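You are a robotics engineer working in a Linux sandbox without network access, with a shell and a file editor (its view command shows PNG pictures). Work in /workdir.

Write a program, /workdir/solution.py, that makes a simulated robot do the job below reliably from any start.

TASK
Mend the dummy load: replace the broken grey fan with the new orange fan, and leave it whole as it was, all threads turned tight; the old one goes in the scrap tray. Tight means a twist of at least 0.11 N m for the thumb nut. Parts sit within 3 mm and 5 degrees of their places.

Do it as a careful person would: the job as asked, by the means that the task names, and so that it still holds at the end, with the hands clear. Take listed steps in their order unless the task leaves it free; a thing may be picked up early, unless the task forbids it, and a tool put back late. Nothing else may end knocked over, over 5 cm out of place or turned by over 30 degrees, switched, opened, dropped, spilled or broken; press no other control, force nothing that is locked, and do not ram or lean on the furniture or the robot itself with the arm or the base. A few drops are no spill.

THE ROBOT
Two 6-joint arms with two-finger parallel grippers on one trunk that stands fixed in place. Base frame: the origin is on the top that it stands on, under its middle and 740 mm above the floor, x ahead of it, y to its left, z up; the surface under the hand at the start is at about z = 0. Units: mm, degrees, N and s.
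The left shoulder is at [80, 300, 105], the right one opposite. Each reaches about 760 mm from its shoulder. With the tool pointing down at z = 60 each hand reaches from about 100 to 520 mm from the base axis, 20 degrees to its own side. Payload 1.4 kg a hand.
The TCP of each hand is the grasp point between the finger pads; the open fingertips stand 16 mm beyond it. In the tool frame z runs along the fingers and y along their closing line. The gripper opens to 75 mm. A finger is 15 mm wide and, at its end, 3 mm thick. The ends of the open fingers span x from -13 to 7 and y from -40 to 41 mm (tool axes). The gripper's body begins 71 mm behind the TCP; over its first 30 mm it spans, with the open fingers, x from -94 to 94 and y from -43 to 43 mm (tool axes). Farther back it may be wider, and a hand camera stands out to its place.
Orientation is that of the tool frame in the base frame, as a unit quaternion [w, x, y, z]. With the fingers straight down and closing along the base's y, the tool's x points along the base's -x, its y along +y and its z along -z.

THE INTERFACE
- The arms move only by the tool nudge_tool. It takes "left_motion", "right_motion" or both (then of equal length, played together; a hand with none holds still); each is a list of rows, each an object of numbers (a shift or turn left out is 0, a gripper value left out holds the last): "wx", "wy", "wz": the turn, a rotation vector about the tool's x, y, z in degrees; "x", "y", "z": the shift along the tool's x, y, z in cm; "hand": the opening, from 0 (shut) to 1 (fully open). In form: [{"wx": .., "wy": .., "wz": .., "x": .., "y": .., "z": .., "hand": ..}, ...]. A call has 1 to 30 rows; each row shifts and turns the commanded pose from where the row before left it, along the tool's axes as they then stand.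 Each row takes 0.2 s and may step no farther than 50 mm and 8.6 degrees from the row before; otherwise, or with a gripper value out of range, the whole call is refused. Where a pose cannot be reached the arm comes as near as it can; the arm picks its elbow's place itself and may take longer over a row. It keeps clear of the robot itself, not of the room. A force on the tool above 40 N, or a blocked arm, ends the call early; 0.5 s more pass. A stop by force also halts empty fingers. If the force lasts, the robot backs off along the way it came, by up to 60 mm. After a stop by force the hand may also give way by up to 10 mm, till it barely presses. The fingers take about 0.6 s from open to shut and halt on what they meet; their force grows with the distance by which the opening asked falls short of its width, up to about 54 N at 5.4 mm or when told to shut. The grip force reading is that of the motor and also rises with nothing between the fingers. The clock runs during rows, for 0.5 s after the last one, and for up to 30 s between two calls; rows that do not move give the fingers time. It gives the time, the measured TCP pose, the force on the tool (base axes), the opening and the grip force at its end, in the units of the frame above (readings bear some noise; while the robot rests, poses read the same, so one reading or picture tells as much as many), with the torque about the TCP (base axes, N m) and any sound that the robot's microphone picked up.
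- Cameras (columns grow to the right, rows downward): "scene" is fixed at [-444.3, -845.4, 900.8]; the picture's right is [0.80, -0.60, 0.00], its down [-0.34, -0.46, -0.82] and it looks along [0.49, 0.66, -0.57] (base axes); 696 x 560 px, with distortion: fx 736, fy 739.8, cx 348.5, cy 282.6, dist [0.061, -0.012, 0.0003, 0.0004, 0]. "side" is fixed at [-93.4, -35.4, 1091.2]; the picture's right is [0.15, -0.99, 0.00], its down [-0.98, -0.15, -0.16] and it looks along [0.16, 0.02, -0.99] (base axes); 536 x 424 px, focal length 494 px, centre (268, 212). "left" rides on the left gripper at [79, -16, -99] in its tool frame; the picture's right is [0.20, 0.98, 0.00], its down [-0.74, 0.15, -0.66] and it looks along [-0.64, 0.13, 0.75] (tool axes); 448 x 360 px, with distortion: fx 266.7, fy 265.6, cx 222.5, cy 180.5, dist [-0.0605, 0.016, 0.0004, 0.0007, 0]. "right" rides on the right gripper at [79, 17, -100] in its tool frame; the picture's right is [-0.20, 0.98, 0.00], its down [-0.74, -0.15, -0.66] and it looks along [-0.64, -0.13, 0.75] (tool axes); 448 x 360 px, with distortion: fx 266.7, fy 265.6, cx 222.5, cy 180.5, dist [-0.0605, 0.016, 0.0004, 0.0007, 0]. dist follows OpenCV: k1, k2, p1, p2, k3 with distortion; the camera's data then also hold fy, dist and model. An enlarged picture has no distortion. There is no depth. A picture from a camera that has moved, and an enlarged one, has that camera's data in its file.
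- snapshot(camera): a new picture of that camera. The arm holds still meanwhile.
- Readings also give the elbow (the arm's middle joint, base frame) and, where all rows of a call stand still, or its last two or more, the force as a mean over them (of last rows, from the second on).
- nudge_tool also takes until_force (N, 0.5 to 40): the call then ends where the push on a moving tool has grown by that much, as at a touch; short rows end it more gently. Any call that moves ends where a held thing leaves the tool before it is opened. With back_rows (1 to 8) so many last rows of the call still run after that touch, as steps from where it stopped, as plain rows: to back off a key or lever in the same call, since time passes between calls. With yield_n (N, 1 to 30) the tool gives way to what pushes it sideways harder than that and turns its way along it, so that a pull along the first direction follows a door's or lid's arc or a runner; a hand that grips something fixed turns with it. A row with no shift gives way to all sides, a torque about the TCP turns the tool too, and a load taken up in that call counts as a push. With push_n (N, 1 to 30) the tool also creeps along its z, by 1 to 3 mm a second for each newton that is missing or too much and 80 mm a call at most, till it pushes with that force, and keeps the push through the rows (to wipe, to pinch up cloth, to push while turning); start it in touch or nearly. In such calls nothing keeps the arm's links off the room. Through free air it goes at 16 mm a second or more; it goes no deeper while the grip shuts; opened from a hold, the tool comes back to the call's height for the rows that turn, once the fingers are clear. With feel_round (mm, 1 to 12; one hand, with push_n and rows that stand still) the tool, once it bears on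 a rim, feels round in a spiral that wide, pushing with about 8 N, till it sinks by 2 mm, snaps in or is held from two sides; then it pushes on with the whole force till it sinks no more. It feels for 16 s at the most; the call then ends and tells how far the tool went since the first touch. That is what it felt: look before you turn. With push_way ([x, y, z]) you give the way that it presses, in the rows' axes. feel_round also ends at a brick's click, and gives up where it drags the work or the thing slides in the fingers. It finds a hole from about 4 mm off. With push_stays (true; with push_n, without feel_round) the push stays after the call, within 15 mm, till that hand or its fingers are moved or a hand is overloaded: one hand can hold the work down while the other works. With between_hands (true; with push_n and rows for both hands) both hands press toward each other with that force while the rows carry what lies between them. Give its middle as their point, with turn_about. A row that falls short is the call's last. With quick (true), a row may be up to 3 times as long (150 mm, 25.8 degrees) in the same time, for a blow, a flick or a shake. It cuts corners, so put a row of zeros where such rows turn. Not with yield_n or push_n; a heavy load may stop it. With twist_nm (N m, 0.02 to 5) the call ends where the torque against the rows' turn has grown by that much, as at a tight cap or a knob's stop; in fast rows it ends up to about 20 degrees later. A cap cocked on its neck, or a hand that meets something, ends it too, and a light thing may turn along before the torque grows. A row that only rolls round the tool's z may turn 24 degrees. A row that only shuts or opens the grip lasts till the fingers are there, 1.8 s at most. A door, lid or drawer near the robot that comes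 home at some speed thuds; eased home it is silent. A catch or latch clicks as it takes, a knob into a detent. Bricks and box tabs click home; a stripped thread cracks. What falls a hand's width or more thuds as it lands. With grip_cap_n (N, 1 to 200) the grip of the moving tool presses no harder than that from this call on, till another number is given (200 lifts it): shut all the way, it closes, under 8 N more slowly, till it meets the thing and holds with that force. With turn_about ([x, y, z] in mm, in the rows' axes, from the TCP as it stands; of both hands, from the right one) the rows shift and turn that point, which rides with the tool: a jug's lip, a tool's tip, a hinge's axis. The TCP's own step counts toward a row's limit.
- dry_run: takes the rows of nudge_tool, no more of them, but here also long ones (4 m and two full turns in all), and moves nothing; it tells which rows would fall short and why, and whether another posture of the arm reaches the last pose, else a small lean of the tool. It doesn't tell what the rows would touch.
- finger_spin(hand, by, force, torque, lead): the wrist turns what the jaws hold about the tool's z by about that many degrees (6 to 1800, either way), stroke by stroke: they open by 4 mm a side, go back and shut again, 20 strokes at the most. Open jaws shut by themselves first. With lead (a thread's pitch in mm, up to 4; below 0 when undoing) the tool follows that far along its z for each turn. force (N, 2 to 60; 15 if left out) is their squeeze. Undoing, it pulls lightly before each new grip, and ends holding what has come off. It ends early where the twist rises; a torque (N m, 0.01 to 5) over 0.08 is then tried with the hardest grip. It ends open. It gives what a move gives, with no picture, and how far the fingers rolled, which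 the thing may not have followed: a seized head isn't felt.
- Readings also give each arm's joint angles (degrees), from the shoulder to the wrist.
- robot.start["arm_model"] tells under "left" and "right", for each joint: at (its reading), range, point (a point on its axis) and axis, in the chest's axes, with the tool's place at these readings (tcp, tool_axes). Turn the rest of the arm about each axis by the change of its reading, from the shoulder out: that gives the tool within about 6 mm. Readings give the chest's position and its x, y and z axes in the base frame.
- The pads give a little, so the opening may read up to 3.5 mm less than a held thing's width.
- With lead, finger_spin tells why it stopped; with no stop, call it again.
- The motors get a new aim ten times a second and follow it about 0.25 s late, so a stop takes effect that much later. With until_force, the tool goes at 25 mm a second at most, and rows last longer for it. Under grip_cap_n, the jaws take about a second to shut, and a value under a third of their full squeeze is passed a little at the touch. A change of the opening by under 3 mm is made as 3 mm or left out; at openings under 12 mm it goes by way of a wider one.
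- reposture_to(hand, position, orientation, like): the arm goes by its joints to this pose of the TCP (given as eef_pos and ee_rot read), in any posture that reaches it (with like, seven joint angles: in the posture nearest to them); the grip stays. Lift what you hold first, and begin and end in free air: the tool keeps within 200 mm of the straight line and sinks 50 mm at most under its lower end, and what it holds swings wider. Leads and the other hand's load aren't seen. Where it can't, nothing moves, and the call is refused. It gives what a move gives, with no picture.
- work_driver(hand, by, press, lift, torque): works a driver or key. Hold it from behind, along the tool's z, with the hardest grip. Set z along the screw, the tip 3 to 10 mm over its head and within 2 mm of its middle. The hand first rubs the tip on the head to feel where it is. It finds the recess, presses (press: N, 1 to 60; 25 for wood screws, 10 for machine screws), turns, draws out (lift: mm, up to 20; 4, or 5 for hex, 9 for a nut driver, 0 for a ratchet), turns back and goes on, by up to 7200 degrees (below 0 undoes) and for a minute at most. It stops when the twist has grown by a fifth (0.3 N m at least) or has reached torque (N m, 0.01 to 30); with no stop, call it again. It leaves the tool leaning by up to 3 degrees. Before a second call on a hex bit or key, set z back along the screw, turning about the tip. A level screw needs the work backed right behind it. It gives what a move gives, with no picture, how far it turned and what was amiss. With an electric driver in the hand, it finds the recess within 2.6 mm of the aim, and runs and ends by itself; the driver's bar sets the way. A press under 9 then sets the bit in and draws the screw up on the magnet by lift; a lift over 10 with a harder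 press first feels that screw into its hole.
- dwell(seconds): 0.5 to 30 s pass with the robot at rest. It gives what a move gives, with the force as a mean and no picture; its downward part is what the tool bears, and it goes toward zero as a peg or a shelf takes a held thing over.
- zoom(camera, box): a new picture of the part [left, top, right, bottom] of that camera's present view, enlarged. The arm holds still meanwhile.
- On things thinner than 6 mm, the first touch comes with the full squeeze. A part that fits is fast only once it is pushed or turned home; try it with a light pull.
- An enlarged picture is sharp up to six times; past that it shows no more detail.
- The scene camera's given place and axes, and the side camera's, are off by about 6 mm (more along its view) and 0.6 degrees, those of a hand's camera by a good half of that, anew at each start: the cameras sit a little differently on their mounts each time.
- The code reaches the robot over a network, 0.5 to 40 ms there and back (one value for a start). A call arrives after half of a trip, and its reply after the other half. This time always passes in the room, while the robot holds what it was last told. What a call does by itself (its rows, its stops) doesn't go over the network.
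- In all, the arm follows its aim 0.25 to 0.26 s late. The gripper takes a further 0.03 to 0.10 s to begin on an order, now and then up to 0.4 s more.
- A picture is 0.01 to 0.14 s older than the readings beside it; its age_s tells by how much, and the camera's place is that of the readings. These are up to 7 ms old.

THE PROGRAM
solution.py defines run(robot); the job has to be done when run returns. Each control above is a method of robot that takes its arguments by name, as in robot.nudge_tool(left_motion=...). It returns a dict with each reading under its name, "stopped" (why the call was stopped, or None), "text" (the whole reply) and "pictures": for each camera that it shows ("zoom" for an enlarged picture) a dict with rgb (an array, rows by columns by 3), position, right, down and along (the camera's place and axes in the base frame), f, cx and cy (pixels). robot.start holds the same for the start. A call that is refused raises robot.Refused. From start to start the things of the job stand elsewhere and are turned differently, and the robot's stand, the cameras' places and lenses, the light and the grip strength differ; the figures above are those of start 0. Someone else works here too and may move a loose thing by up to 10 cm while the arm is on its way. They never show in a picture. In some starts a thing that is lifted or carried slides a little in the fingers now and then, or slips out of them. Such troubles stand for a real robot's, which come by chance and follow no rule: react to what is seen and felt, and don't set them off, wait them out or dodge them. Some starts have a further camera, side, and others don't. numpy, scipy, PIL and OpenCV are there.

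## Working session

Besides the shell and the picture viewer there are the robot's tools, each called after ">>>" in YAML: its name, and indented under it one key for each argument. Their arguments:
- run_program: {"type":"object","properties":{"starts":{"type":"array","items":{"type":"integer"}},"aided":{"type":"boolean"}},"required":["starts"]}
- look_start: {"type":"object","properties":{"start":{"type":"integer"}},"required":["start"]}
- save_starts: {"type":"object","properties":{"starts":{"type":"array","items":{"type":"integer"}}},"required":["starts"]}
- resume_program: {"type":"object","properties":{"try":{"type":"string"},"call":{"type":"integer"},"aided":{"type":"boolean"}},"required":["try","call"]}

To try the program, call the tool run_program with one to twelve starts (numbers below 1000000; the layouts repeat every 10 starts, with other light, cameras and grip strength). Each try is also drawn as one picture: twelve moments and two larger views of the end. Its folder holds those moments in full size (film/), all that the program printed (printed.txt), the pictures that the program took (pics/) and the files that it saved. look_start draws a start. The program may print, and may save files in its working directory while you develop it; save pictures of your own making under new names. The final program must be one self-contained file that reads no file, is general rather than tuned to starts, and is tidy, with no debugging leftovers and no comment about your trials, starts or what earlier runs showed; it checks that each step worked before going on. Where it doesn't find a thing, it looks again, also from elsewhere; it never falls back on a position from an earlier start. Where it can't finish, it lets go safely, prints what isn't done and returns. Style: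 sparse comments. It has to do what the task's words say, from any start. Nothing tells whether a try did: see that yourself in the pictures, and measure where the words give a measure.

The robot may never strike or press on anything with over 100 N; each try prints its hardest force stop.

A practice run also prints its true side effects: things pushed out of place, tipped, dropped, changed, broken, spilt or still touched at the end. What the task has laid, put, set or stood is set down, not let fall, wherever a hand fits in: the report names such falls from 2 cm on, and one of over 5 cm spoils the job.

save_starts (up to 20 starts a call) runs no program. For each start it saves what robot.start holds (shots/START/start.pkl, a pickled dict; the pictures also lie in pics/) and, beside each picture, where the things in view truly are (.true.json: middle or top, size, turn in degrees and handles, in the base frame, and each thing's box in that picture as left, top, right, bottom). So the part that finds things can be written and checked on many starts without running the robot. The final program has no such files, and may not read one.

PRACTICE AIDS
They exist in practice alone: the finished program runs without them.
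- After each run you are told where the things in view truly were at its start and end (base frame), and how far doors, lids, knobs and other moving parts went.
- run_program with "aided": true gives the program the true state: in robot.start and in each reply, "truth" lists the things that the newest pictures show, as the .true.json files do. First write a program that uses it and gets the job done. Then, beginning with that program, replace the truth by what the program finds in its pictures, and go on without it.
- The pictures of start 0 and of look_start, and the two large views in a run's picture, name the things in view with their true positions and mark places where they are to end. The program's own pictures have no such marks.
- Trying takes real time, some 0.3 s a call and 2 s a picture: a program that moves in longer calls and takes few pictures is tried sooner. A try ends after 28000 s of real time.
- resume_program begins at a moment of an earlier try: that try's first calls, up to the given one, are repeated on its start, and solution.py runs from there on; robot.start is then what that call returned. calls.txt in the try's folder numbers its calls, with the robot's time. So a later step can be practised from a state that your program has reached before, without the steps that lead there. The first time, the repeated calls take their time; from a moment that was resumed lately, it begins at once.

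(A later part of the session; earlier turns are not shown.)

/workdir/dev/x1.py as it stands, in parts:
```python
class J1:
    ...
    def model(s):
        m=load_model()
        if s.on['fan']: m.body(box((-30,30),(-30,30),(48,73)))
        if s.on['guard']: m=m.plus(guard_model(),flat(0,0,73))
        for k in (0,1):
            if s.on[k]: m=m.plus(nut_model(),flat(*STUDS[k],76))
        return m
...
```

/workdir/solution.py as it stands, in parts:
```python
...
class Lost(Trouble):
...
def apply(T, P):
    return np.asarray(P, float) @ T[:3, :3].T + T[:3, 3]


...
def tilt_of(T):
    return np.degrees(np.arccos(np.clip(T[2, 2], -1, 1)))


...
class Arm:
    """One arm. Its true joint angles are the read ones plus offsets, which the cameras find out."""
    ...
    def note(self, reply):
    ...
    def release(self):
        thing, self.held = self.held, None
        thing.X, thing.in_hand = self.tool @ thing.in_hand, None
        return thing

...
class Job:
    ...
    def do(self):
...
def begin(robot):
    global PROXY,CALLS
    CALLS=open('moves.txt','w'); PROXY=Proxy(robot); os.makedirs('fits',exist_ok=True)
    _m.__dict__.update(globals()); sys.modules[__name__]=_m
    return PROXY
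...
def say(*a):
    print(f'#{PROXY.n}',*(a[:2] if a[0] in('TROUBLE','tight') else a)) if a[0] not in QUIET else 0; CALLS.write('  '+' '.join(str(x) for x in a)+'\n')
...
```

```bash
cd /workdir; cat dev/x9.py; echo ----; cat dev/log dev/mk dev/ed.py; echo ----; cat dev/util.py | head -80; ls runs | tail -15; ls runs/025_start66 | head -30
```

```text
def run(robot):
    robot=begin(robot); j=Job(robot); out=[]; W=time.time(); arm=j.arms[1]
    for y in(60,0,-50,-100,-130,-155):
      for z in(20,65,110):
        for roll in range(-105,106,30):
            Ts=[down(x,y,z,arm.chain.bearing(np.array([x,y]))+roll) for x in [260]+list(range(220,-61,-10))]
            A=arm.read; rows=[]
            for T in Ts:
                d,w=(T[:3,3]-A[:3,3])@A[:3,:3],rotvec(inv(A)@T); A=T
                rows.append(dict(zip(("x","y","z","wx","wy","wz"),np.r_[d/10,w].tolist())))
            o=robot.dry_run(right_motion=rows)
            out.append((y,z,roll,Ts,o['text']))
    pickle.dump(out,open('dry.pkl','wb')); print(time.time()-W)
----
#!/bin/bash
# dev/log run from to : compact log between two call numbers
awk -v a=$2 -v b=$3 '/^#[0-9]/{n=substr($1,2)+0} n>=a&&n<=b' /workdir/runs/$1/moves.txt | sed 's/q=\[[^]]*\] //; s/sd=\[[^]]*\]//; s/nudge_tool //; s/M=\[[^]]*, \([^],]*\)\]/Mz=\1/; s/ {}//g; s/fit fits\///; s/ cpu=.*//; s/  */ /g' | grep -v -E "^ ?(File|~|\^|raise|self\.|return|<run_path|$)" | cut -c1-${4:-220}
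#!/bin/bash
# usage: dev/mk script.py  -> runs the library parts + util + script
cd /workdir; cat dev/p[0-8]_*.py dev/util.py "$1" > /tmp/run_$$.py; shift; python3 /tmp/run_$$.py "$@"; rm /tmp/run_$$.py
def edit(p,*pairs):
    p='/workdir/dev/'+p; s=open(p).read()
    for a,b in pairs:
        assert s.count(a)==1,(p,s.count(a),a)
        s=s.replace(a,b)
    open(p,'w').write(s)
----
import pickle, glob, json, time, sys
np.set_printoptions(precision=2,suppress=True,linewidth=200)
def overlay(pic,items,z=2):
    im=cv2.resize(np.clip(pic.rgb,0,255).astype(np.uint8)[:,:,::-1],None,fx=z,fy=z,interpolation=cv2.INTER_CUBIC).copy()
    for it in items:
        model,X=it[:2]; others=it[2] if len(it)>2 else ()
        E,uv,n=in_picture(pic,model.edges(X,pic.eye,others),X)
        if not len(E): continue
        off,clear=find_edges(pic,E,uv,n,2)
        for p,o,c in zip(uv,off,clear):
            q=((p+.5)*z-.5)*16
            cv2.circle(im,(int(q[0]),int(q[1])),18,(0,255,255) if (abs(o)<1 and c>.3) else (255,0,255),-1,cv2.LINE_AA,4)
    return im
def sheet(ims,name,cols=2):
    h=max(i.shape[0] for i in ims);w=max(i.shape[1] for i in ims)
    ims=[cv2.copyMakeBorder(i,0,h-i.shape[0],0,w-i.shape[1],0) for i in ims]
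    while len(ims)%cols: ims.append(np.zeros_like(ims[0]))
    cv2.imwrite(name,np.vstack([np.hstack(ims[i:i+cols]) for i in range(0,len(ims),cols)]))
def true_pose(o,name,k=0):
    t=[t for t in o['truth'] if t['name']==name and 'centre' in t][k]
    X=flat(*t['centre'][:2],t['foot_top_z'][0],t['yaw'])
    return X@flat(0,3.5) if name in('new orange fan','broken grey fan') else X
def rpose(o,h):
    q=o[h+'_ee_rot']; return pose(o[h+'_eef_pos'],Rotation.from_quat([q[1],q[2],q[3],q[0]]).as_matrix())
def calib(s,h):
    p=Picture(s['pictures'][h]); p.T=inv(rpose(s,h))@p.T; M=fingers_model(75)
    f=max((fit([p],M,X,[3]*3+[.3]*3,(4,3,2,1),prior=np.eye(4)) for X in sweep(p,M,[np.eye(4)],10)),key=lambda f:f.share)
    return inv(f.X)@p.T

def start_of(n):
    s=pickle.load(open(f'/workdir/shots/{n}/start.pkl','rb'))
    s['truth']=list({(t['name'],str(t.get('centre'))):t for f in glob.glob(f'/workdir/shots/{n}/pics/*.true.json') for t in json.load(open(f))['things']}.values())
    return s
def load_fit(path):
    d=pickle.load(open(path,'rb'))
    pics=[]
    for p in d['pics']:
        q=Picture.__new__(Picture); q.rgb=p['rgb'].astype(np.float32); q.size=np.array(q.rgb.shape[1::-1]); q.T=p['T'];q.f=p['f'];q.c=p['c'];q.dist=p['dist'];q.smooth=cv2.GaussianBlur(q.rgb,(0,0),.7); pics.append(q)
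    d['pics']=pics; return d
def pic_of(p):
    q=Picture.__new__(Picture); q.rgb=p['rgb'].astype(np.float32); q.size=np.array(q.rgb.shape[1::-1]); q.T=p['T'];q.f=p['f'];q.c=p['c'];q.dist=p['dist'];q.smooth=cv2.GaussianBlur(q.rgb,(0,0),.7); return q
024_start3
024_start4
024_start6
024_start8
024_start9
025_start60
025_start61
025_start62
025_start63
025_start64
025_start65
025_start66
025_start67
025_start68
025_start69
calls.txt
cp_0.pkl
cp_1.pkl
cp_2.pkl
cp_3.pkl
cp_4.pkl
cp_5.pkl
film
film.png
fits
moves.txt
pics
printed.txt
solution.py
```

```bash
cd /workdir; cat > dev/x10.py <<'EOF'
# full job with deliberate drops, to practise the recovery
RNG=[None]; LEFT={}
_nudge=Arm.nudge
def nudge(self,rows,**o):
    if self.held and len(rows)>=5 and sys._getframe(3).f_code.co_name=='travel' and LEFT.get((self.held.name,STEP[0])):
        LEFT[self.held.name,STEP[0]]-=1
        k=int(np.clip(len(rows)*RNG[0].uniform(.05,.9),1,len(rows)-2))
        rows=rows[:k+3]; rows[k]['hand']=min(1,(self.held.width+14)/75)
        _nudge(self,rows,**o); self.aim=None; t=self.release(); self.note(self.robot.dwell(seconds=1))
        print(f'\n#{PROXY.n} DROP {t.name} at {t.X[:3,3].round()}',end=' '); raise Lost(t)
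    return _nudge(self,rows,**o)
Arm.nudge=nudge
_seek=Job.seek
def seek(s,thing,pics=None):
    _seek(s,thing,pics)
    if pics is None:
        key={'thumb nut':'thumb nut','guard':'white fan guard','grey fan':'broken grey fan','orange fan':'new orange fan'}.get(thing.name)
        print(f'#{PROXY.n} found k{thing.fallen} {apply(thing.X,thing.model.centre).round()} tilt {tilt_of(thing.X):.0f} truth',[(t['centre'],t['tilt']) for t in PROXY.truth if t['name']==key and 'centre' in t],end=' ')
Job.seek=seek
STEP=[0]
_cp=checkpoint
def checkpoint(job,name):
    STEP[0]=int(name)+1; _cp(job,name)
def run(robot):
    W=time.time(); robot=begin(robot); j=Job(robot)
    RNG[0]=np.random.default_rng(int(robot.start['left_wrist_force'][0]*10+robot.start['left_eef_pos'][0]*10+1000))
    LEFT.update({('guard',3):2,('grey fan',4):1,('orange fan',5):1,('guard',6):2})
    steps=Job.steps; n=len(steps(j))
    insist=Job.insist
    def short(s,step,*things):
        if STEP[0]>=7 and step.__name__=='put_on': return
        return insist(s,step,*things)
    Job.insist=short
    j.do(); print(f'wall {time.time()-W:.0f} cpu {time.process_time():.0f}')
EOF
cat > dev/final <<'EOF'
#!/usr/bin/env python3
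import glob,re,py_compile
s=''.join(open(f).read() for f in sorted(glob.glob('/workdir/dev/p[0-8]_*.py')))
out=[]
for l in s.split('\n'):
    if l.strip().startswith('say('): continue
    l=re.sub(r'^(\s*)e = (.*)  # dev$',r'\1\2',l)
    out.append(l)
open('/workdir/solution.py','w').write('\n'.join(out))
py_compile.compile('/workdir/solution.py',doraise=True)
EOF
chmod +x dev/final; dev/final; grep -n -E "say\(|traceback|checkpoint|brief" solution.py; wc solution.py; python3 -m pyflakes solution.py 2>&1 | head; dev/build dev/x10.py
```

```text
 2022 12143 95676 solution.py
python3.13: No module named pyflakes
```

>>> run_program:
  starts: [1,3,6,10,14,18]
  aided: true

```text
start 1: the program ran to its end; ended at 1218 s after 603 calls; force stops 0; side effects: broken fan was dropped, not set down; broken grey fan was let fall 7 cm into its place; picture: runs/026_start1/film.png
truly, at the start (base frame, mm): dummy load middle [171.0, 69.0, 41.0], turned -62.0 degrees; new orange fan middle [101.0, -149.0, 13.0], turned -140.0 degrees; white fan guard middle [171.0, 69.0, 81.0], turned -62.0 degrees; thumb nut middle [137.0, 79.0, 88.0], turned -62.0 degrees; thumb nut middle [205.0, 58.0, 88.0], turned -62.0 degrees; broken grey fan middle [168.0, 67.0, 61.0], turned -62.0 degrees; scrap tray top [236.0, 324.0, 4.0], turned -78.0 degrees; scrap tray middle [236.0, 324.0, 14.0], turned -78.0 degrees; fan leaflet middle [449.0, 195.0, 133.0], turned -94.0 degrees
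truly, at the end (base frame, mm): dummy load middle [171.0, 69.0, 41.0], turned -62.0 degrees; new orange fan middle [101.0, -149.0, 13.0], turned -140.0 degrees; white fan guard middle [254.0, 304.0, 12.0], turned -4.0 degrees; thumb nut middle [200.0, 479.0, 12.0], turned 27.0 degrees; thumb nut middle [256.0, 182.0, 12.0], turned 19.0 degrees; broken grey fan middle [221.0, 336.0, 26.0], turned 28.0 degrees; scrap tray top [236.0, 324.0, 4.0], turned -78.0 degrees; scrap tray middle [236.0, 324.0, 14.0], turned -78.0 degrees; fan leaflet middle [449.0, 195.0, 133.0], turned -94.0 degrees
[0 #3 t=0] [1 #83 t=147] [2 #153 t=268] 
#166 DROP guard at [260. 284.  79.] #166 TROUBLE Lost('the guard is not where it was')
#173 found k0 [236. 226.  20.] tilt 31 truth [([235.0, 225.0, 22.0], 30)] 
#184 DROP guard at [287. 353.  88.] #184 TROUBLE Lost('the guard is not where it was')
#200 found k0 [256. 309.   8.] tilt 0 truth [([254.0, 309.0, 12.0], 0)] [3 #200 t=358] 
#213 DROP grey fan at [218. 345.  44.] #213 TROUBLE Lost('the grey fan is not where it was')
#295 TROUBLE Trouble('the grey fan cannot be found')
#355 TROUBLE Trouble('the grey fan cannot be found')
#415 TROUBLE Trouble('the grey fan cannot be found')
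#476 TROUBLE Trouble('the grey fan cannot be found')
#541 TROUBLE Trouble('the grey fan cannot be found')
#601 TROUBLE Trouble('the grey fan cannot be found')
#601 FAILED Traceback (most recent call last):
  File "solution.py", line 1994, in recover
    self.seek(thing)
    ~~~~~~~~~^^^^^^^
  File "solution.py", line 2121, in seek
    _seek(s,thing,pics)
    ~~~~~^^^^^^^^^^^^^^
  File "solution.py", line 1353, in seek
    raise Trouble(f"the {thing.name} cannot be found")
<run_path>.Trouble: the grey fan cannot be found

Stopped, as the grey fan cannot be found. Not done: put the grey fan in the tray, fit the orange fan, fit the guard, fit and tighten thumb nut 1, fit and tighten thumb nut 2.
wall 1816 cpu 506

start 3: the program ran to its end; ended at 579 s after 317 calls; force stops 0; side effects: broken fan was dropped, not set down; broken grey fan was let fall 7 cm into its place; picture: runs/026_start3/film.png
truly, at the start (base frame, mm): dummy load middle [342.0, 303.0, 41.0], turned -79.0 degrees; new orange fan middle [135.0, 28.0, 13.0], turned 62.0 degrees; white fan guard middle [342.0, 303.0, 81.0], turned -79.0 degrees; thumb nut middle [313.0, 322.0, 88.0], turned -79.0 degrees; thumb nut middle [372.0, 283.0, 88.0], turned -79.0 degrees; broken grey fan middle [339.0, 302.0, 61.0], turned -79.0 degrees; scrap tray top [436.0, 555.0, 4.0], turned -111.0 degrees; fan leaflet middle [534.0, 117.0, 133.0], turned -124.0 degrees; scrap tray middle [436.0, 555.0, 14.0], turned -111.0 degrees
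truly, at the end (base frame, mm): dummy load middle [342.0, 303.0, 41.0], turned -79.0 degrees; new orange fan middle [338.0, 302.0, 61.0], turned -79.0 degrees; white fan guard middle [413.0, 328.0, 16.0], turned -31.0 degrees; thumb nut middle [313.0, 122.0, 12.0], turned 70.0 degrees; thumb nut middle [235.0, 183.0, 12.0], turned 58.0 degrees; broken grey fan middle [427.0, 530.0, 17.0], turned -21.0 degrees; scrap tray top [436.0, 555.0, 4.0], turned -111.0 degrees; scrap tray middle [436.0, 555.0, 14.0], turned -111.0 degrees; fan leaflet middle [534.0, 117.0, 133.0], turned -124.0 degrees
[0 #3 t=0] [1 #78 t=136] [2 #150 t=263] 
#165 DROP guard at [458. 360.  79.] #165 TROUBLE Lost('the guard is not where it was')
#172 found k0 [445. 344.   8.] tilt 0 truth [([460.0, 345.0, 8.0], 0)] [3 #172 t=288] 
#185 DROP grey fan at [415. 529.  36.] #185 TROUBLE Lost('the grey fan is not where it was')
#193 found k0 [411. 534.  15.] tilt 0 truth [([427.0, 530.0, 17.0], 0)] [4 #193 t=310] 
#214 DROP orange fan at [140.  23.  40.] #214 TROUBLE Lost('the orange fan is not where it was')
#220 found k0 [138.  23.  15.] tilt 0 truth [([155.0, 24.0, 13.0], 0)] [5 #257 t=402] 
#271 DROP guard at [387. 319.  98.] #271 TROUBLE Lost('the guard is not where it was')
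#279 found k0 [405. 329.  12.] tilt 11 truth [([420.0, 328.0, 16.0], 11)] 
#293 DROP guard at [343. 325. 101.] #293 TROUBLE Lost('the guard is not where it was')
#305 found k0 [314. 344.  88.] tilt 59 truth [([413.0, 328.0, 16.0], 12)] #307 TROUBLE Lost('the guard is not where it was')
#316 found k0 [515. 301.  35.] tilt 53 truth [([413.0, 328.0, 16.0], 12)] #316 TROUBLE Trouble('no hand gets at the guard')
#316 TROUBLE Trouble('no hand gets at the guard')
#316 TROUBLE Trouble('no hand gets at the guard')
#316 TROUBLE Trouble('no hand gets at the guard')
#316 FAILED Traceback (most recent call last):
  File "solution.py", line 1700, in bring
    return self.fetch(thing, goals, 4)
           ~~~~~~~~~~^^^^^^^^^^^^^^^^^
  File "solution.py", line 1726, in fetch
    self.free_up(thing)
    ~~~~~~~~~~~~^^^^^^^
  File "solution.py", line 1609, in free_up
    raise Trouble(f"no hand gets at the {thing.name}")
<run_path>.Trouble: no hand gets at the guard

Stopped, as no hand gets at the guard. Not done: fit the guard, fit and tighten thumb nut 1, fit and tighten thumb nut 2.
wall 991 cpu 175

start 6: the program ran to its end; ended at 1333 s after 657 calls; force stops 0; side effects: broken fan was dropped, not set down; broken grey fan was let fall 7 cm into its place; picture: runs/026_start6/film.png
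truly, at the start (base frame, mm): dummy load middle [170.0, -21.0, 41.0], turned -119.0 degrees; new orange fan middle [243.0, -321.0, 13.0], turned 28.0 degrees; white fan guard middle [170.0, -21.0, 81.0], turned -119.0 degrees; thumb nut middle [160.0, 13.0, 88.0], turned -119.0 degrees; thumb nut middle [179.0, -55.0, 88.0], turned -119.0 degrees; broken grey fan middle [167.0, -20.0, 61.0], turned -119.0 degrees; scrap tray top [256.0, 260.0, 4.0], turned -82.0 degrees; scrap tray middle [256.0, 260.0, 14.0], turned -82.0 degrees; fan leaflet middle [454.0, -116.0, 133.0], turned -92.0 degrees
truly, at the end (base frame, mm): dummy load middle [170.0, -21.0, 41.0], turned -119.0 degrees; new orange fan middle [243.0, -321.0, 13.0], turned 28.0 degrees; white fan guard middle [294.0, -441.0, 8.0], turned -151.0 degrees; thumb nut middle [254.0, -109.0, 12.0], turned -15.0 degrees; broken grey fan middle [243.0, 166.0, 28.0], turned -82.0 degrees; scrap tray top [256.0, 260.0, 4.0], turned -82.0 degrees; scrap tray middle [256.0, 260.0, 14.0], turned -82.0 degrees; fan leaflet middle [454.0, -116.0, 133.0], turned -92.0 degrees
[0 #3 t=0] [1 #78 t=143] [2 #156 t=272] 
#168 DROP guard at [ 245. -222.   95.] #168 TROUBLE Lost('the guard is not where it was')
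#175 found k0 [ 216. -170.   20.] tilt 34 truth [([213.0, -172.0, 23.0], 34)] 
#186 DROP guard at [ 237. -392.   66.] #186 TROUBLE Lost('the guard is not where it was')
#193 found k0 [ 253. -358.   21.] tilt 29 truth [([254.0, -359.0, 27.0], 29)] [3 #212 t=372] 
#229 DROP grey fan at [249. 237.  73.] #229 TROUBLE Lost('the grey fan is not where it was')
#317 TROUBLE Trouble('the grey fan cannot be found')
#385 TROUBLE Trouble('the grey fan cannot be found')
#457 TROUBLE Trouble('the grey fan cannot be found')
#527 TROUBLE Trouble('the grey fan cannot be found')
#594 TROUBLE Trouble('the grey fan cannot be found')
#655 TROUBLE Trouble('the grey fan cannot be found')
#655 FAILED Traceback (most recent call last):
  File "solution.py", line 1994, in recover
    self.seek(thing)
    ~~~~~~~~~^^^^^^^
  File "solution.py", line 2121, in seek
    _seek(s,thing,pics)
    ~~~~~^^^^^^^^^^^^^^
  File "solution.py", line 1353, in seek
    raise Trouble(f"the {thing.name} cannot be found")
<run_path>.Trouble: the grey fan cannot be found

Stopped, as the grey fan cannot be found. Not done: put the grey fan in the tray, fit the orange fan, fit the guard, fit and tighten thumb nut 1, fit and tighten thumb nut 2.
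wall 2068 cpu 638

start 10: the program ran to its end; ended at 439 s after 234 calls; force stops 0; side effects: broken fan was dropped, not set down; broken grey fan was let fall 6 cm into its place; picture: runs/026_start10/film.png
truly, at the start (base frame, mm): dummy load middle [172.0, 105.0, 41.0], turned -97.0 degrees; new orange fan middle [28.0, -119.0, 13.0], turned 65.0 degrees; white fan guard middle [172.0, 105.0, 81.0], turned -97.0 degrees; thumb nut middle [151.0, 133.0, 88.0], turned -97.0 degrees; thumb nut middle [194.0, 77.0, 88.0], turned -97.0 degrees; broken grey fan middle [169.0, 106.0, 61.0], turned -97.0 degrees; scrap tray top [209.0, 352.0, 4.0], turned -61.0 degrees; scrap tray middle [209.0, 352.0, 14.0], turned -61.0 degrees; fan leaflet middle [460.0, 53.0, 133.0], turned -82.0 degrees
truly, at the end (base frame, mm): dummy load middle [172.0, 105.0, 41.0], turned -97.0 degrees; new orange fan middle [28.0, -119.0, 13.0], turned 65.0 degrees; white fan guard middle [127.0, 515.0, 8.0], turned 91.0 degrees; thumb nut middle [223.0, 221.0, 12.0], turned -52.0 degrees; thumb nut middle [264.0, 81.0, 12.0], turned -8.0 degrees; broken grey fan middle [236.0, 184.0, 31.0], turned -50.0 degrees; scrap tray top [209.0, 352.0, 4.0], turned -61.0 degrees; scrap tray middle [209.0, 352.0, 14.0], turned -61.0 degrees; fan leaflet middle [460.0, 53.0, 133.0], turned -82.0 degrees
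[0 #3 t=0] [1 #80 t=142] [2 #141 t=254] 
#154 DROP guard at [236. 392. 116.] #154 TROUBLE Lost('the guard is not where it was')
#158 found k0 [245. 344.  22.] tilt 16 truth [([233.0, 341.0, 23.0], 17)] 
#175 DROP guard at [241. 394.  72.] #175 TROUBLE Lost('the guard is not where it was')
#183 found k0 [251. 347.  23.] tilt 17 truth [([238.0, 343.0, 24.0], 18)] [3 #207 t=375] 
#222 DROP grey fan at [250. 252.  84.] #222 TROUBLE Lost('the grey fan is not where it was')
#233 found k0 [486. 644.  21.] tilt 22 truth [([236.0, 184.0, 31.0], 28)] #233 TROUBLE Trouble('no hand gets at the grey fan')
#233 TROUBLE Trouble('no hand gets at the grey fan')
#233 TROUBLE Trouble('no hand gets at the grey fan')
#233 TROUBLE Trouble('no hand gets at the grey fan')
#233 TROUBLE Trouble('no hand gets at the grey fan')
#233 TROUBLE Trouble('no hand gets at the grey fan')
#233 FAILED Traceback (most recent call last):
  File "solution.py", line 1700, in bring
    return self.fetch(thing, goals, 4)
           ~~~~~~~~~~^^^^^^^^^^^^^^^^^
  File "solution.py", line 1726, in fetch
    self.free_up(thing)
    ~~~~~~~~~~~~^^^^^^^
  File "solution.py", line 1609, in free_up
    raise Trouble(f"no hand gets at the {thing.name}")
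<run_path>.Trouble: no hand gets at the grey fan

Stopped, as no hand gets at the grey fan. Not done: put the grey fan in the tray, fit the orange fan, fit the guard, fit and tighten thumb nut 1, fit and tighten thumb nut 2.
wall 845 cpu 109

start 14: the program ran to its end; ended at 595 s after 378 calls; force stops 0; side effects: broken fan was dropped, not set down; broken grey fan was let fall 7 cm into its place; picture: runs/026_start14/film.png
truly, at the start (base frame, mm): dummy load middle [332.0, 331.0, 41.0], turned -169.0 degrees; new orange fan middle [140.0, 47.0, 13.0], turned 89.0 degrees; white fan guard middle [332.0, 331.0, 81.0], turned -169.0 degrees; thumb nut middle [352.0, 361.0, 88.0], turned -169.0 degrees; thumb nut middle [313.0, 302.0, 88.0], turned -169.0 degrees; broken grey fan middle [332.0, 335.0, 61.0], turned -169.0 degrees; scrap tray top [446.0, 518.0, 4.0], turned -133.0 degrees; fan leaflet middle [479.0, 134.0, 133.0], turned -140.0 degrees; scrap tray middle [446.0, 518.0, 14.0], turned -133.0 degrees
truly, at the end (base frame, mm): dummy load middle [332.0, 332.0, 41.0], turned -169.0 degrees; new orange fan middle [331.0, 335.0, 61.0], turned -169.0 degrees; white fan guard middle [332.0, 331.0, 81.0], turned 101.0 degrees; thumb nut middle [319.0, 433.0, 12.0], turned 45.0 degrees; thumb nut middle [261.0, 458.0, 12.0], turned 154.0 degrees; broken grey fan middle [429.0, 512.0, 17.0], turned -163.0 degrees; scrap tray top [446.0, 518.0, 4.0], turned -133.0 degrees; scrap tray middle [446.0, 518.0, 14.0], turned -133.0 degrees; fan leaflet middle [479.0, 134.0, 133.0], turned -140.0 degrees
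[0 #3 t=0] [1 #76 t=134] [2 #148 t=252] 
#163 DROP guard at [241. 230.  63.] #163 TROUBLE Lost('the guard is not where it was')
#170 found k0 [247. 297.  22.] tilt 29 truth [([245.0, 297.0, 21.0], 29)] 
#182 DROP guard at [246. 239.  72.] #182 TROUBLE Lost('the guard is not where it was')
#189 found k0 [247. 288.  21.] tilt 29 truth [([245.0, 287.0, 21.0], 30)] [3 #209 t=349] 
#221 DROP grey fan at [427. 514.  46.] #221 TROUBLE Lost('the grey fan is not where it was')
#229 found k0 [428. 512.  15.] tilt 0 truth [([429.0, 512.0, 17.0], 0)] [4 #229 t=371]    #240 nudge_tool {} w=23.5 stopped in row 6 (left hand): the held thing left the tool; the commanded pose is now the measured one
#240 TROUBLE Lost('the orange fan is not where it was')
#247 found k0 [142.  42.  15.] tilt 0 truth [([141.0, 44.0, 13.0], 0)] 
#259 DROP orange fan at [133. 109.  48.] #259 TROUBLE Lost('the orange fan is not where it was')
#265 found k0 [129.  87.  15.] tilt 0 truth [([127.0, 89.0, 13.0], 0)] [5 #301 t=467] 
#317 DROP guard at [243. 289.  83.] #317 TROUBLE Lost('the guard is not where it was')
#324 found k0 [237. 277.  15.] tilt 11 truth [([234.0, 275.0, 15.0], 11)] 
#338 DROP guard at [241. 277.  94.] #338 TROUBLE Lost('the guard is not where it was')
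#345 found k0 [245. 265.  15.] tilt 15 truth [([241.0, 267.0, 15.0], 15)] [6 #375 t=590] [7 #375 t=590] [8 #375 t=590] Done: the orange fan is in, the guard and the nuts are back on, the grey fan is in the tray.
wall 973 cpu 123

start 18: the program ran to its end; ended at 413 s after 211 calls; force stops 0; side effects: broken fan was dropped, not set down; broken grey fan was let fall 5 cm into its place; picture: runs/026_start18/film.png
truly, at the start (base frame, mm): dummy load middle [184.0, -133.0, 41.0], turned -45.0 degrees; new orange fan middle [261.0, 52.0, 13.0], turned 66.0 degrees; white fan guard middle [184.0, -133.0, 81.0], turned -45.0 degrees; thumb nut middle [149.0, -133.0, 88.0], turned -45.0 degrees; thumb nut middle [219.0, -133.0, 88.0], turned -45.0 degrees; broken grey fan middle [182.0, -136.0, 61.0], turned -45.0 degrees; scrap tray top [172.0, 184.0, 4.0], turned -89.0 degrees; scrap tray middle [172.0, 184.0, 14.0], turned -89.0 degrees; fan leaflet middle [452.0, -41.0, 133.0], turned -98.0 degrees
truly, at the end (base frame, mm): dummy load middle [184.0, -133.0, 41.0], turned -45.0 degrees; new orange fan middle [261.0, 52.0, 13.0], turned 66.0 degrees; white fan guard middle [244.0, -359.0, 8.0], turned -118.0 degrees; thumb nut middle [287.0, -82.0, 12.0], turned -88.0 degrees; thumb nut middle [262.0, -244.0, 12.0], turned -55.0 degrees; broken grey fan middle [184.0, 157.0, 17.0], turned 175.0 degrees; scrap tray top [172.0, 184.0, 4.0], turned -89.0 degrees; scrap tray middle [172.0, 184.0, 14.0], turned -89.0 degrees; fan leaflet middle [452.0, -41.0, 133.0], turned -98.0 degrees
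[0 #3 t=0] [1 #72 t=131] [2 #134 t=245]    #145 nudge_tool {} w=59.8 thud

#146 DROP guard at [ 236. -359.   55.] #146 TROUBLE Lost('the guard is not where it was')
#153 found k0 [ 235. -355.    8.] tilt 0 truth [([244.0, -359.0, 8.0], 0)] [3 #153 t=267] 
#175 DROP grey fan at [166. 164.  49.] #175 TROUBLE Lost('the grey fan is not where it was')
#209 found k0 [ 9. -0. 48.] tilt 53 truth [([184.0, 157.0, 17.0], 0)] #209 TROUBLE Trouble('no hand gets at the grey fan')
#209 TROUBLE Trouble('no hand gets at the grey fan')
#209 TROUBLE Trouble('no hand gets at the grey fan')
#209 TROUBLE Trouble('no hand gets at the grey fan')
#209 TROUBLE Trouble('no hand gets at the grey fan')
#209 TROUBLE Trouble('no hand gets at the grey fan')
#209 FAILED Traceback (most recent call last):
  File "solution.py", line 1700, in bring
    return self.fetch(thing, goals, 4)
           ~~~~~~~~~~^^^^^^^^^^^^^^^^^
  File "solution.py", line 1726, in fetch
    self.free_up(thing)
    ~~~~~~~~~~~~^^^^^^^
  File "solution.py", line 1609, in free_up
    raise Trouble(f"no hand gets at the {thing.name}")
<run_path>.Trouble: no hand gets at the grey fan

Stopped, as no hand gets at the grey fan. Not done: put the grey fan in the tray, fit the orange fan, fit the guard, fit and tighten thumb nut 1, fit and tighten thumb nut 2.
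wall 805 cpu 108
```

```bash
cd /workdir; grep -l "left the tool" runs/*/moves.txt | while read f; do n=$(grep -m1 "left the tool" $f | sed 's/^#\([0-9]*\).*/\1/'); echo "== $f"; grep -B3 "left the tool" $f | grep -E "^#" | sed 's/q=\[[^]]*\] //; s/F=.*w=/w=/; s/nudge_tool //; s/; the commanded.*//' | cut -c1-150; done 2>/dev/null | head -120
```

```text
== runs/010_start1/moves.txt
#72 t=142.7 left rows=2 {} p=[201.1, 57.4, 121.5] w=19.8 g=12.0 {}
#73 t=144.4 left rows=3 {} p=[202.9, 57.6, 129.2] w=7.2 g=0.0 {'stopped': 'stopped in row 3 (left hand): the held thing left the tool
== runs/016_start28/moves.txt
#375 t=452.5 left rows=30 {} p=[294.6, 189.5, 155.6] w=75.0 g=0.2 {}
#377 t=459.0 left rows=29 {} p=[231.5, 382.0, 161.3] w=75.0 g=0.1 {}
#378 t=460.4 right rows=10 {} p=[220.7, -174.0, 156.9] w=0.0 g=20.1 {'stopped': 'stopped in row 4 (right hand): the held thing left the tool
== runs/017_start28/moves.txt
#363 t=512.2 right rows=1 {'grip_cap_n': 10} p=[216.7, -117.9, 111.7] w=19.8 g=13.7 {}
#364 t=515.7 right rows=13 {'quick': True} p=[202.3, -116.8, 116.0] w=0.0 g=17.2 {'stopped': 'stopped in row 11 (right hand): the held thing left the 
== runs/021_start31/moves.txt
#171 t=285.0 left rows=1 {'grip_cap_n': 40} p=[174.7, 69.5, 68.5] w=59.6 g=32.9 {}
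#172 t=286.5 left rows=5 {} p=[174.8, 70.6, 74.5] w=59.6 g=32.5 {}
#173 t=288.9 left rows=8 {} p=[174.2, 71.5, 114.5] w=41.7 g=0.0 {'stopped': 'stopped in row 8 (left hand): the held thing left the tool
== runs/022_start40/moves.txt
#196 t=320.7 right rows=2 {} p=[21.5, -118.2, 41.2] w=75.0 g=0.0 {}
#197 t=321.8 right rows=2 {} p=[20.6, -118.3, 39.9] w=75.0 g=0.0 {}
#199 t=323.1 right rows=1 {'grip_cap_n': 40} p=[21.0, -116.9, 39.7] w=59.5 g=27.4 {'stopped': 'stopped in row 1 (right hand): the held thing left the 
== runs/022_start41/moves.txt
#220 t=347.9 left rows=1 {'grip_cap_n': 40} p=[102.9, -76.4, 22.9] w=59.7 g=32.7 {}
#221 t=350.1 left rows=8 {} p=[104.5, -75.6, 61.1] w=59.7 g=33.0 {}
#223 t=352.3 left rows=30 {} p=[115.6, -60.0, 98.7] w=26.1 g=0.0 {'stopped': 'stopped in row 6 (left hand): the held thing left the tool
== runs/022_start44/moves.txt
#186 t=295.7 left rows=1 {'grip_cap_n': 40} p=[136.7, 45.8, 35.9] w=59.4 g=34.3 {}
#187 t=297.9 left rows=8 {} p=[137.5, 46.7, 74.6] w=59.4 g=35.2 {}
#189 t=300.6 left rows=30 {} p=[148.3, 51.4, 161.5] w=20.1 g=0.1 {'stopped': 'stopped in row 7 (left hand): the held thing left the tool
== runs/022_start46/moves.txt
#148 t=258.8 right rows=2 {} p=[197.8, -27.2, 110.7] w=19.1 g=29.5 {}
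#149 t=260.6 right rows=1 {} p=[197.9, -27.1, 111.1] w=35.3 g=0.1 {}
#150 t=263.5 right rows=12 {'quick': True} p=[208.5, -29.9, 110.2] w=34.9 g=0.0 {}
#151 t=265.6 right rows=1 {'grip_cap_n': 30} p=[204.1, -40.8, 109.0] w=0.4 g=0.1 {'stopped': 'stopped in row 1 (right hand): the held thing left the t
== runs/023_start50/moves.txt
#223 t=374.1 left rows=1 {'grip_cap_n': 40} p=[142.1, -49.2, 34.8] w=59.5 g=32.1 {}
#224 t=376.2 left rows=8 {} p=[141.6, -47.8, 72.1] w=59.5 g=32.3 {}
#226 t=378.7 left rows=30 {} p=[139.9, -36.8, 140.3] w=25.8 g=0.0 {'stopped': 'stopped in row 7 (left hand): the held thing left the tool
== runs/023_start53/moves.txt
#64 t=119.3 left rows=3 {} p=[371.6, 287.0, 123.3] w=19.0 g=28.2 {}
#66 t=125.6 left rows=30 {} p=[250.7, 469.7, 154.4] w=0.0 g=32.0 {'stopped': 'stopped in row 26 (left hand): the held thing left the tool
#164 t=281.8 left rows=1 {'grip_cap_n': 40} p=[340.8, 303.3, 68.1] w=59.5 g=39.4 {}
#165 t=283.3 left rows=5 {} p=[339.7, 302.8, 71.9] w=59.5 g=38.5 {}
#166 t=285.1 left rows=8 {} p=[341.0, 304.7, 105.9] w=27.8 g=0.0 {'stopped': 'stopped in row 6 (left hand): the held thing left the tool
== runs/023_start54/moves.txt
#128 t=235.1 left rows=3 {} p=[354.3, 360.7, 123.4] w=19.1 g=27.6 {}
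#130 t=240.4 left rows=28 {} p=[303.9, 442.6, 113.7] w=0.0 g=16.7 {'stopped': 'stopped in row 22 (left hand): the held thing left the tool
== runs/025_start60/moves.txt
#208 t=342.7 right rows=1 {'grip_cap_n': 40} p=[20.8, -117.7, 40.5] w=59.2 g=36.4 {}
#209 t=345.3 right rows=8 {} p=[21.6, -119.6, 81.6] w=45.6 g=0.0 {'stopped': 'stopped in row 8 (right hand): the held thing left the tool
== runs/025_start66/moves.txt
#164 t=278.0 right rows=4 {} p=[175.0, -21.6, 121.5] w=44.6 g=35.8 {}
#166 t=281.8 right rows=30 {} p=[211.3, -178.6, 109.4] w=20.7 g=0.2 {'stopped': 'stopped in row 15 (right hand): the held thing left the tool
== runs/025_start67/moves.txt
#128 t=234.4 left rows=3 {} p=[310.1, 282.8, 124.7] w=19.5 g=31.9 {}
#130 t=237.7 left rows=21 {} p=[250.4, 366.1, 140.2] w=0.0 g=40.9 {'stopped': 'stopped in row 11 (left hand): the held thing left the tool
#444 t=666.5 left rows=8 {} p=[251.9, 114.0, 54.8] w=19.1 g=35.9 {}
#446 t=669.1 left rows=30 {} p=[243.3, 101.9, 79.7] w=0.0 g=19.5 {'stopped': 'stopped in row 8 (left hand): the held thing left the tool
== runs/026_start14/moves.txt
#239 t=403.5 left rows=1 {'grip_cap_n': 40} p=[136.8, 47.2, 36.5] w=59.4 g=35.6 {}
#240 t=405.7 left rows=8 {} p=[137.6, 45.1, 68.0] w=23.5 g=0.0 {'stopped': 'stopped in row 6 (left hand): the held thing left the tool
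```

```bash
cd /workdir; dev/log 026_start18 175 209 170 | grep -v crept | head -120
```

```text
#175 t=303.1 dwell right rows=0 {'seconds': 1} p=[163.8, 171.7, 84.3] F=[-0.1, -2.0, 0.0] Mz=0.02 w=74.6 g=0.1
 TROUBLE Lost('the grey fan is not where it was') Traceback (most recent call last):
 stopped = self.nudge(rows[i:i + 30], **options)
 print(f'\n#{PROXY.n} DROP {t.name} at {t.X[:3,3].round()}',end=' '); raise Lost(t)
 dum[184,-133,41]y-45t0 ora[261,52,13]y66t0 fan[244,-359,8]y-118t0 thu[287,-82,12]y-88t0 thu[262,-244,12]y-55t0 gre[184,157,17]y175t0 scr[172,184,14]y-89t0
#176 t=303.9 reposture_to right rows=0 p=[164.3, 171.6, 84.6] F=[-0.1, 0.3, -0.1] Mz=0.05 w=74.6 g=0.1
#177 t=305.0 right rows=3 p=[163.2, 171.6, 103.1] F=[-1.2, -4.5, -2.1] Mz=0.0 w=74.6 g=0.0
 identify grey fan right [335. 175. 0.] 0.13676563703572753 11 [366.52 171.75 0. ] 1.2074182697257333e-06 -77.61347869303685
 identify grey fan right [335. 175. 0.] -0.08 0 [378.51 177.72 32.44] 59.99999999999999 39.00000000000001
 identify grey fan right [220. 0. 0.] 0.06453653582329877 79 [259.7 -20.93 0. ] 0.0 -143.79147902145806
 identify grey fan right [220. 0. 0.] 0.1602575586857366 85 [215.99 22.37 20.76] 45.20981455067895 -43.00971827403212
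 identify grey fan right [ 410. -385. 0.] 0.9866835046398514 42 [ 361.24 -350.48 0. ] 0.0 -119.43202576506506
 identify grey fan side [5. 5. 0.] 0.3698484450491544 227 [2.7 3.87 0. ] 0.0 -0.008939140152520411
 identify grey fan side [330. 295. 0.] 0.2978873282897689 227 [338.62 291.55 0. ] 0.0 -18.98272921323674
#187 t=324.2 right rows=28 p=[143.1, 21.9, 152.2] F=[1.0, 3.7, 1.3] Mz=-0.01 w=74.6 g=0.1
 identify grey fan right [ 0. 20. 0.] 0.22492203374508463 140 [-40.09 9.02 0. ] 1.4787793334710982e-06 -104.93403960697694
 identify grey fan right [ 0. 20. 0.] 0.3477127270618835 82 [ 6.73 1.45 27.97] 61.340709165485535 63.236210290405566
 identify grey fan right [150. 410. -0.] 0.0 0 [141.62 357.94 0. ] 0.0 168.0
 identify grey fan right [150. 410. -0.] -0.08 0 [136.1 351.69 29.83] 59.99999999999999 65.0
 identify grey fan right [ 25. 360. -0.] 0.49784421221501646 97 [ 30.03 353.53 0. ] 0.0 25.09273532438056
 identify grey fan side [0. 5. 0.] 0.3800715687630734 227 [2.89 4.1 0. ] 0.0 -0.014108257179275625
 identify grey fan scene [ 35. -210. 0.] 0.27581009181772453 219 [ 53.89 -234.51 0. ] 0.0 -0.2829552579955536
#196 t=349.1 right rows=5 p=[145.1, 21.1, 152.7] F=[0.1, 0.2, -0.7] Mz=0.01 w=74.6 g=0.0
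 identify grey fan right [ 0. 20. 0.] 0.2488134702668066 139 [-35.85 7.94 0. ] 0.0 -104.90533596570623
 identify grey fan right [ 0. 20. 0.] 0.36639639187578354 81 [12.06 1.28 30.31] 61.25629170129948 153.00536737416317
#200 t=363.0 dwell right rows=0 {'seconds': 0.5} p=[145.7, 21.6, 154.3] F=[0.1, 0.2, -1.5] Mz=0.01 w=74.6 g=0.0
 identify grey fan right [155. 440. 0.] 0.0 0 [146.85 390.78 0. ] 0.0 162.0
 identify grey fan right [155. 440. 0.] -0.08 0 [140.16 373.79 26.6 ] 44.76606701705066 12.236516880417751
 identify grey fan right [ 30. 360. 0.] 0.4842809036895007 100 [ 35.46 347.31 0. ] 8.537736462515939e-07 -155.12901340701453
#203 t=369.2 right rows=13 p=[105.9, -104.0, 156.2] F=[0.5, 0.7, 1.3] Mz=0.01 w=74.6 g=0.1
 identify grey fan right [-5. 5. -0.] 0.3680532209486571 49 [-40.81 46.04 0. ] 1.9090959104164224e-06 -171.27774515311893
 identify grey fan right [-5. 5. -0.] 0.5066292986573138 92 [ 13.08 -11.54 38.94] 53.46052761693101 -140.60246906441023
#207 t=381.6 dwell right rows=0 {'seconds': 0.5} p=[105.9, -104.5, 155.7] F=[0.3, 1.2, 0.6] Mz=-0.05 w=74.6 g=0.0
 identify grey fan right [ 60. -280. 0.] 0.2191472297698255 173 [ 50.75 -292.64 0. ] 0.0 43.2879865070578
 identify grey fan right [ 60. -280. 0.] 0.24318233348192053 138 [ 58.89 -295.47 27. ] 63.91312197003094 2.4996646749866804
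 identify grey fan right [ -45. -190. 0.] 0.10041489278648963 24 [ -81.57 -202.44 0. ] 0.0 94.04595644349477
 TROUBLE Trouble('no hand gets at the grey fan') Traceback (most recent call last):
 dum[184,-133,41]y-45t0 ora[261,52,13]y66t0 fan[244,-359,8]y-118t0 thu[262,-244,12]y-55t0 gre[184,157,17]y175t0 scr[172,184,14]y-89t0
 TROUBLE Trouble('no hand gets at the grey fan') Traceback (most recent call last):
 dum[184,-133,41]y-45t0 ora[261,52,13]y66t0 fan[244,-359,8]y-118t0 thu[262,-244,12]y-55t0 gre[184,157,17]y175t0 scr[172,184,14]y-89t0
 TROUBLE Trouble('no hand gets at the grey fan') Traceback (most recent call last):
 dum[184,-133,41]y-45t0 ora[261,52,13]y66t0 fan[244,-359,8]y-118t0 thu[262,-244,12]y-55t0 gre[184,157,17]y175t0 scr[172,184,14]y-89t0
 TROUBLE Trouble('no hand gets at the grey fan') Traceback (most recent call last):
 dum[184,-133,41]y-45t0 ora[261,52,13]y66t0 fan[244,-359,8]y-118t0 thu[262,-244,12]y-55t0 gre[184,157,17]y175t0 scr[172,184,14]y-89t0
 TROUBLE Trouble('no hand gets at the grey fan') Traceback (most recent call last):
 dum[184,-133,41]y-45t0 ora[261,52,13]y66t0 fan[244,-359,8]y-118t0 thu[262,-244,12]y-55t0 gre[184,157,17]y175t0 scr[172,184,14]y-89t0
 TROUBLE Trouble('no hand gets at the grey fan') Traceback (most recent call last):
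 dum[184,-133,41]y-45t0 ora[261,52,13]y66t0 fan[244,-359,8]y-118t0 thu[262,-244,12]y-55t0 gre[184,157,17]y175t0 scr[172,184,14]y-89t0
 FAILED Traceback (most recent call last):
```

```bash
cd /workdir; ls runs/026_start18/pics | sed -n 1,400p | tail -90 | tr '\n' ' '; tail -45 runs/026_start18/calls.txt | cut -c1-150
```

```text
158_zoom.json 158_zoom.png 159_right.json 159_right.png 165_zoom.json 165_zoom.png 167_zoom.json 167_zoom.png 170_zoom.json 170_zoom.png 172_zoom.json 172_zoom.png 176_zoom.json 176_zoom.png 183_right.json 183_right.png 184_scene.json 184_scene.png 185_side.json 185_side.png 186_zoom.json 186_zoom.png 189_zoom.json 189_zoom.png 191_zoom.json 191_zoom.png 194_zoom.json 194_zoom.png 198_zoom.json 198_zoom.png 200_zoom.json 200_zoom.png 202_zoom.json 202_zoom.png 204_zoom.json 204_zoom.png 213_left.json 213_left.png 214_right.json 214_right.png 215_scene.json 215_scene.png 216_side.json 216_side.png 217_zoom.json 217_zoom.png 218_zoom.json 218_zoom.png 219_zoom.json 219_zoom.png 220_zoom.json 220_zoom.png 221_zoom.json 221_zoom.png 224_right.json 224_right.png 225_scene.json 225_scene.png 226_side.json 226_side.png 227_zoom.json 227_zoom.png 228_zoom.json 228_zoom.png 229_zoom.json 229_zoom.png 230_zoom.json 230_zoom.png 231_zoom.json 231_zoom.png 234_right.json 234_right.png 235_zoom.json 235_zoom.png 236_zoom.json 236_zoom.png 239_zoom.json 239_zoom.png 240_zoom.json 240_zoom.png 242_right.json 242_right.png 243_zoom.json 243_zoom.png 244_zoom.json 244_zoom.png 246_zoom.json 246_zoom.png 247_zoom.json 247_zoom.png 167 288.9 s dwell
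168 288.9 s zoom
169 289.9 s dwell
170 289.9 s zoom
171 290.9 s dwell
172 291.7 s reposture_to
173 295.4 s nudge_tool
174 301.6 s nudge_tool
175 303.1 s dwell
176 303.9 s reposture_to
177 305.0 s nudge_tool
178 305.0 s snapshot
179 305.0 s snapshot
180 305.0 s snapshot
181 305.0 s snapshot
182 305.3 s zoom
183 308.5 s zoom
184 310.9 s zoom
185 311.7 s zoom
186 314.8 s zoom
187 324.2 s nudge_tool
188 324.2 s snapshot
189 324.2 s snapshot
190 324.2 s snapshot
191 324.5 s zoom
192 337.0 s zoom
193 339.2 s zoom
194 340.6 s zoom
195 344.0 s zoom
196 349.1 s nudge_tool
197 349.1 s snapshot
198 349.2 s zoom
199 362.0 s zoom
200 363.0 s dwell
201 363.0 s zoom
202 364.6 s zoom
203 369.2 s nudge_tool
204 369.2 s snapshot
205 369.3 s zoom
206 380.6 s zoom
207 381.6 s dwell
208 381.6 s zoom
209 402.4 s zoom
210 411.1 s nudge_tool
211 412.6 s nudge_tool
```

```bash
cd /workdir; cat > /tmp/sh.py <<'EOF'
import sys,cv2,numpy as np
out=sys.argv[1]; cols=int(sys.argv[2]); ims=[cv2.imread(f) for f in sys.argv[3:]]
h=max(i.shape[0] for i in ims);w=max(i.shape[1] for i in ims)
ims=[cv2.copyMakeBorder(i,0,h-i.shape[0],0,w-i.shape[1],0) for i in ims]
while len(ims)%cols: ims.append(np.zeros_like(ims[0]))
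cv2.imwrite(out,np.vstack([np.hstack(ims[i:i+cols]) for i in range(0,len(ims),cols)]))
EOF
cp /tmp/sh.py dev/sheet.py; P=runs/026_start18/pics; python3 dev/sheet.py v/a.png 2 $P/213_left.png $P/214_right.png $P/215_scene.png $P/216_side.png
```

```text
(no output)
```

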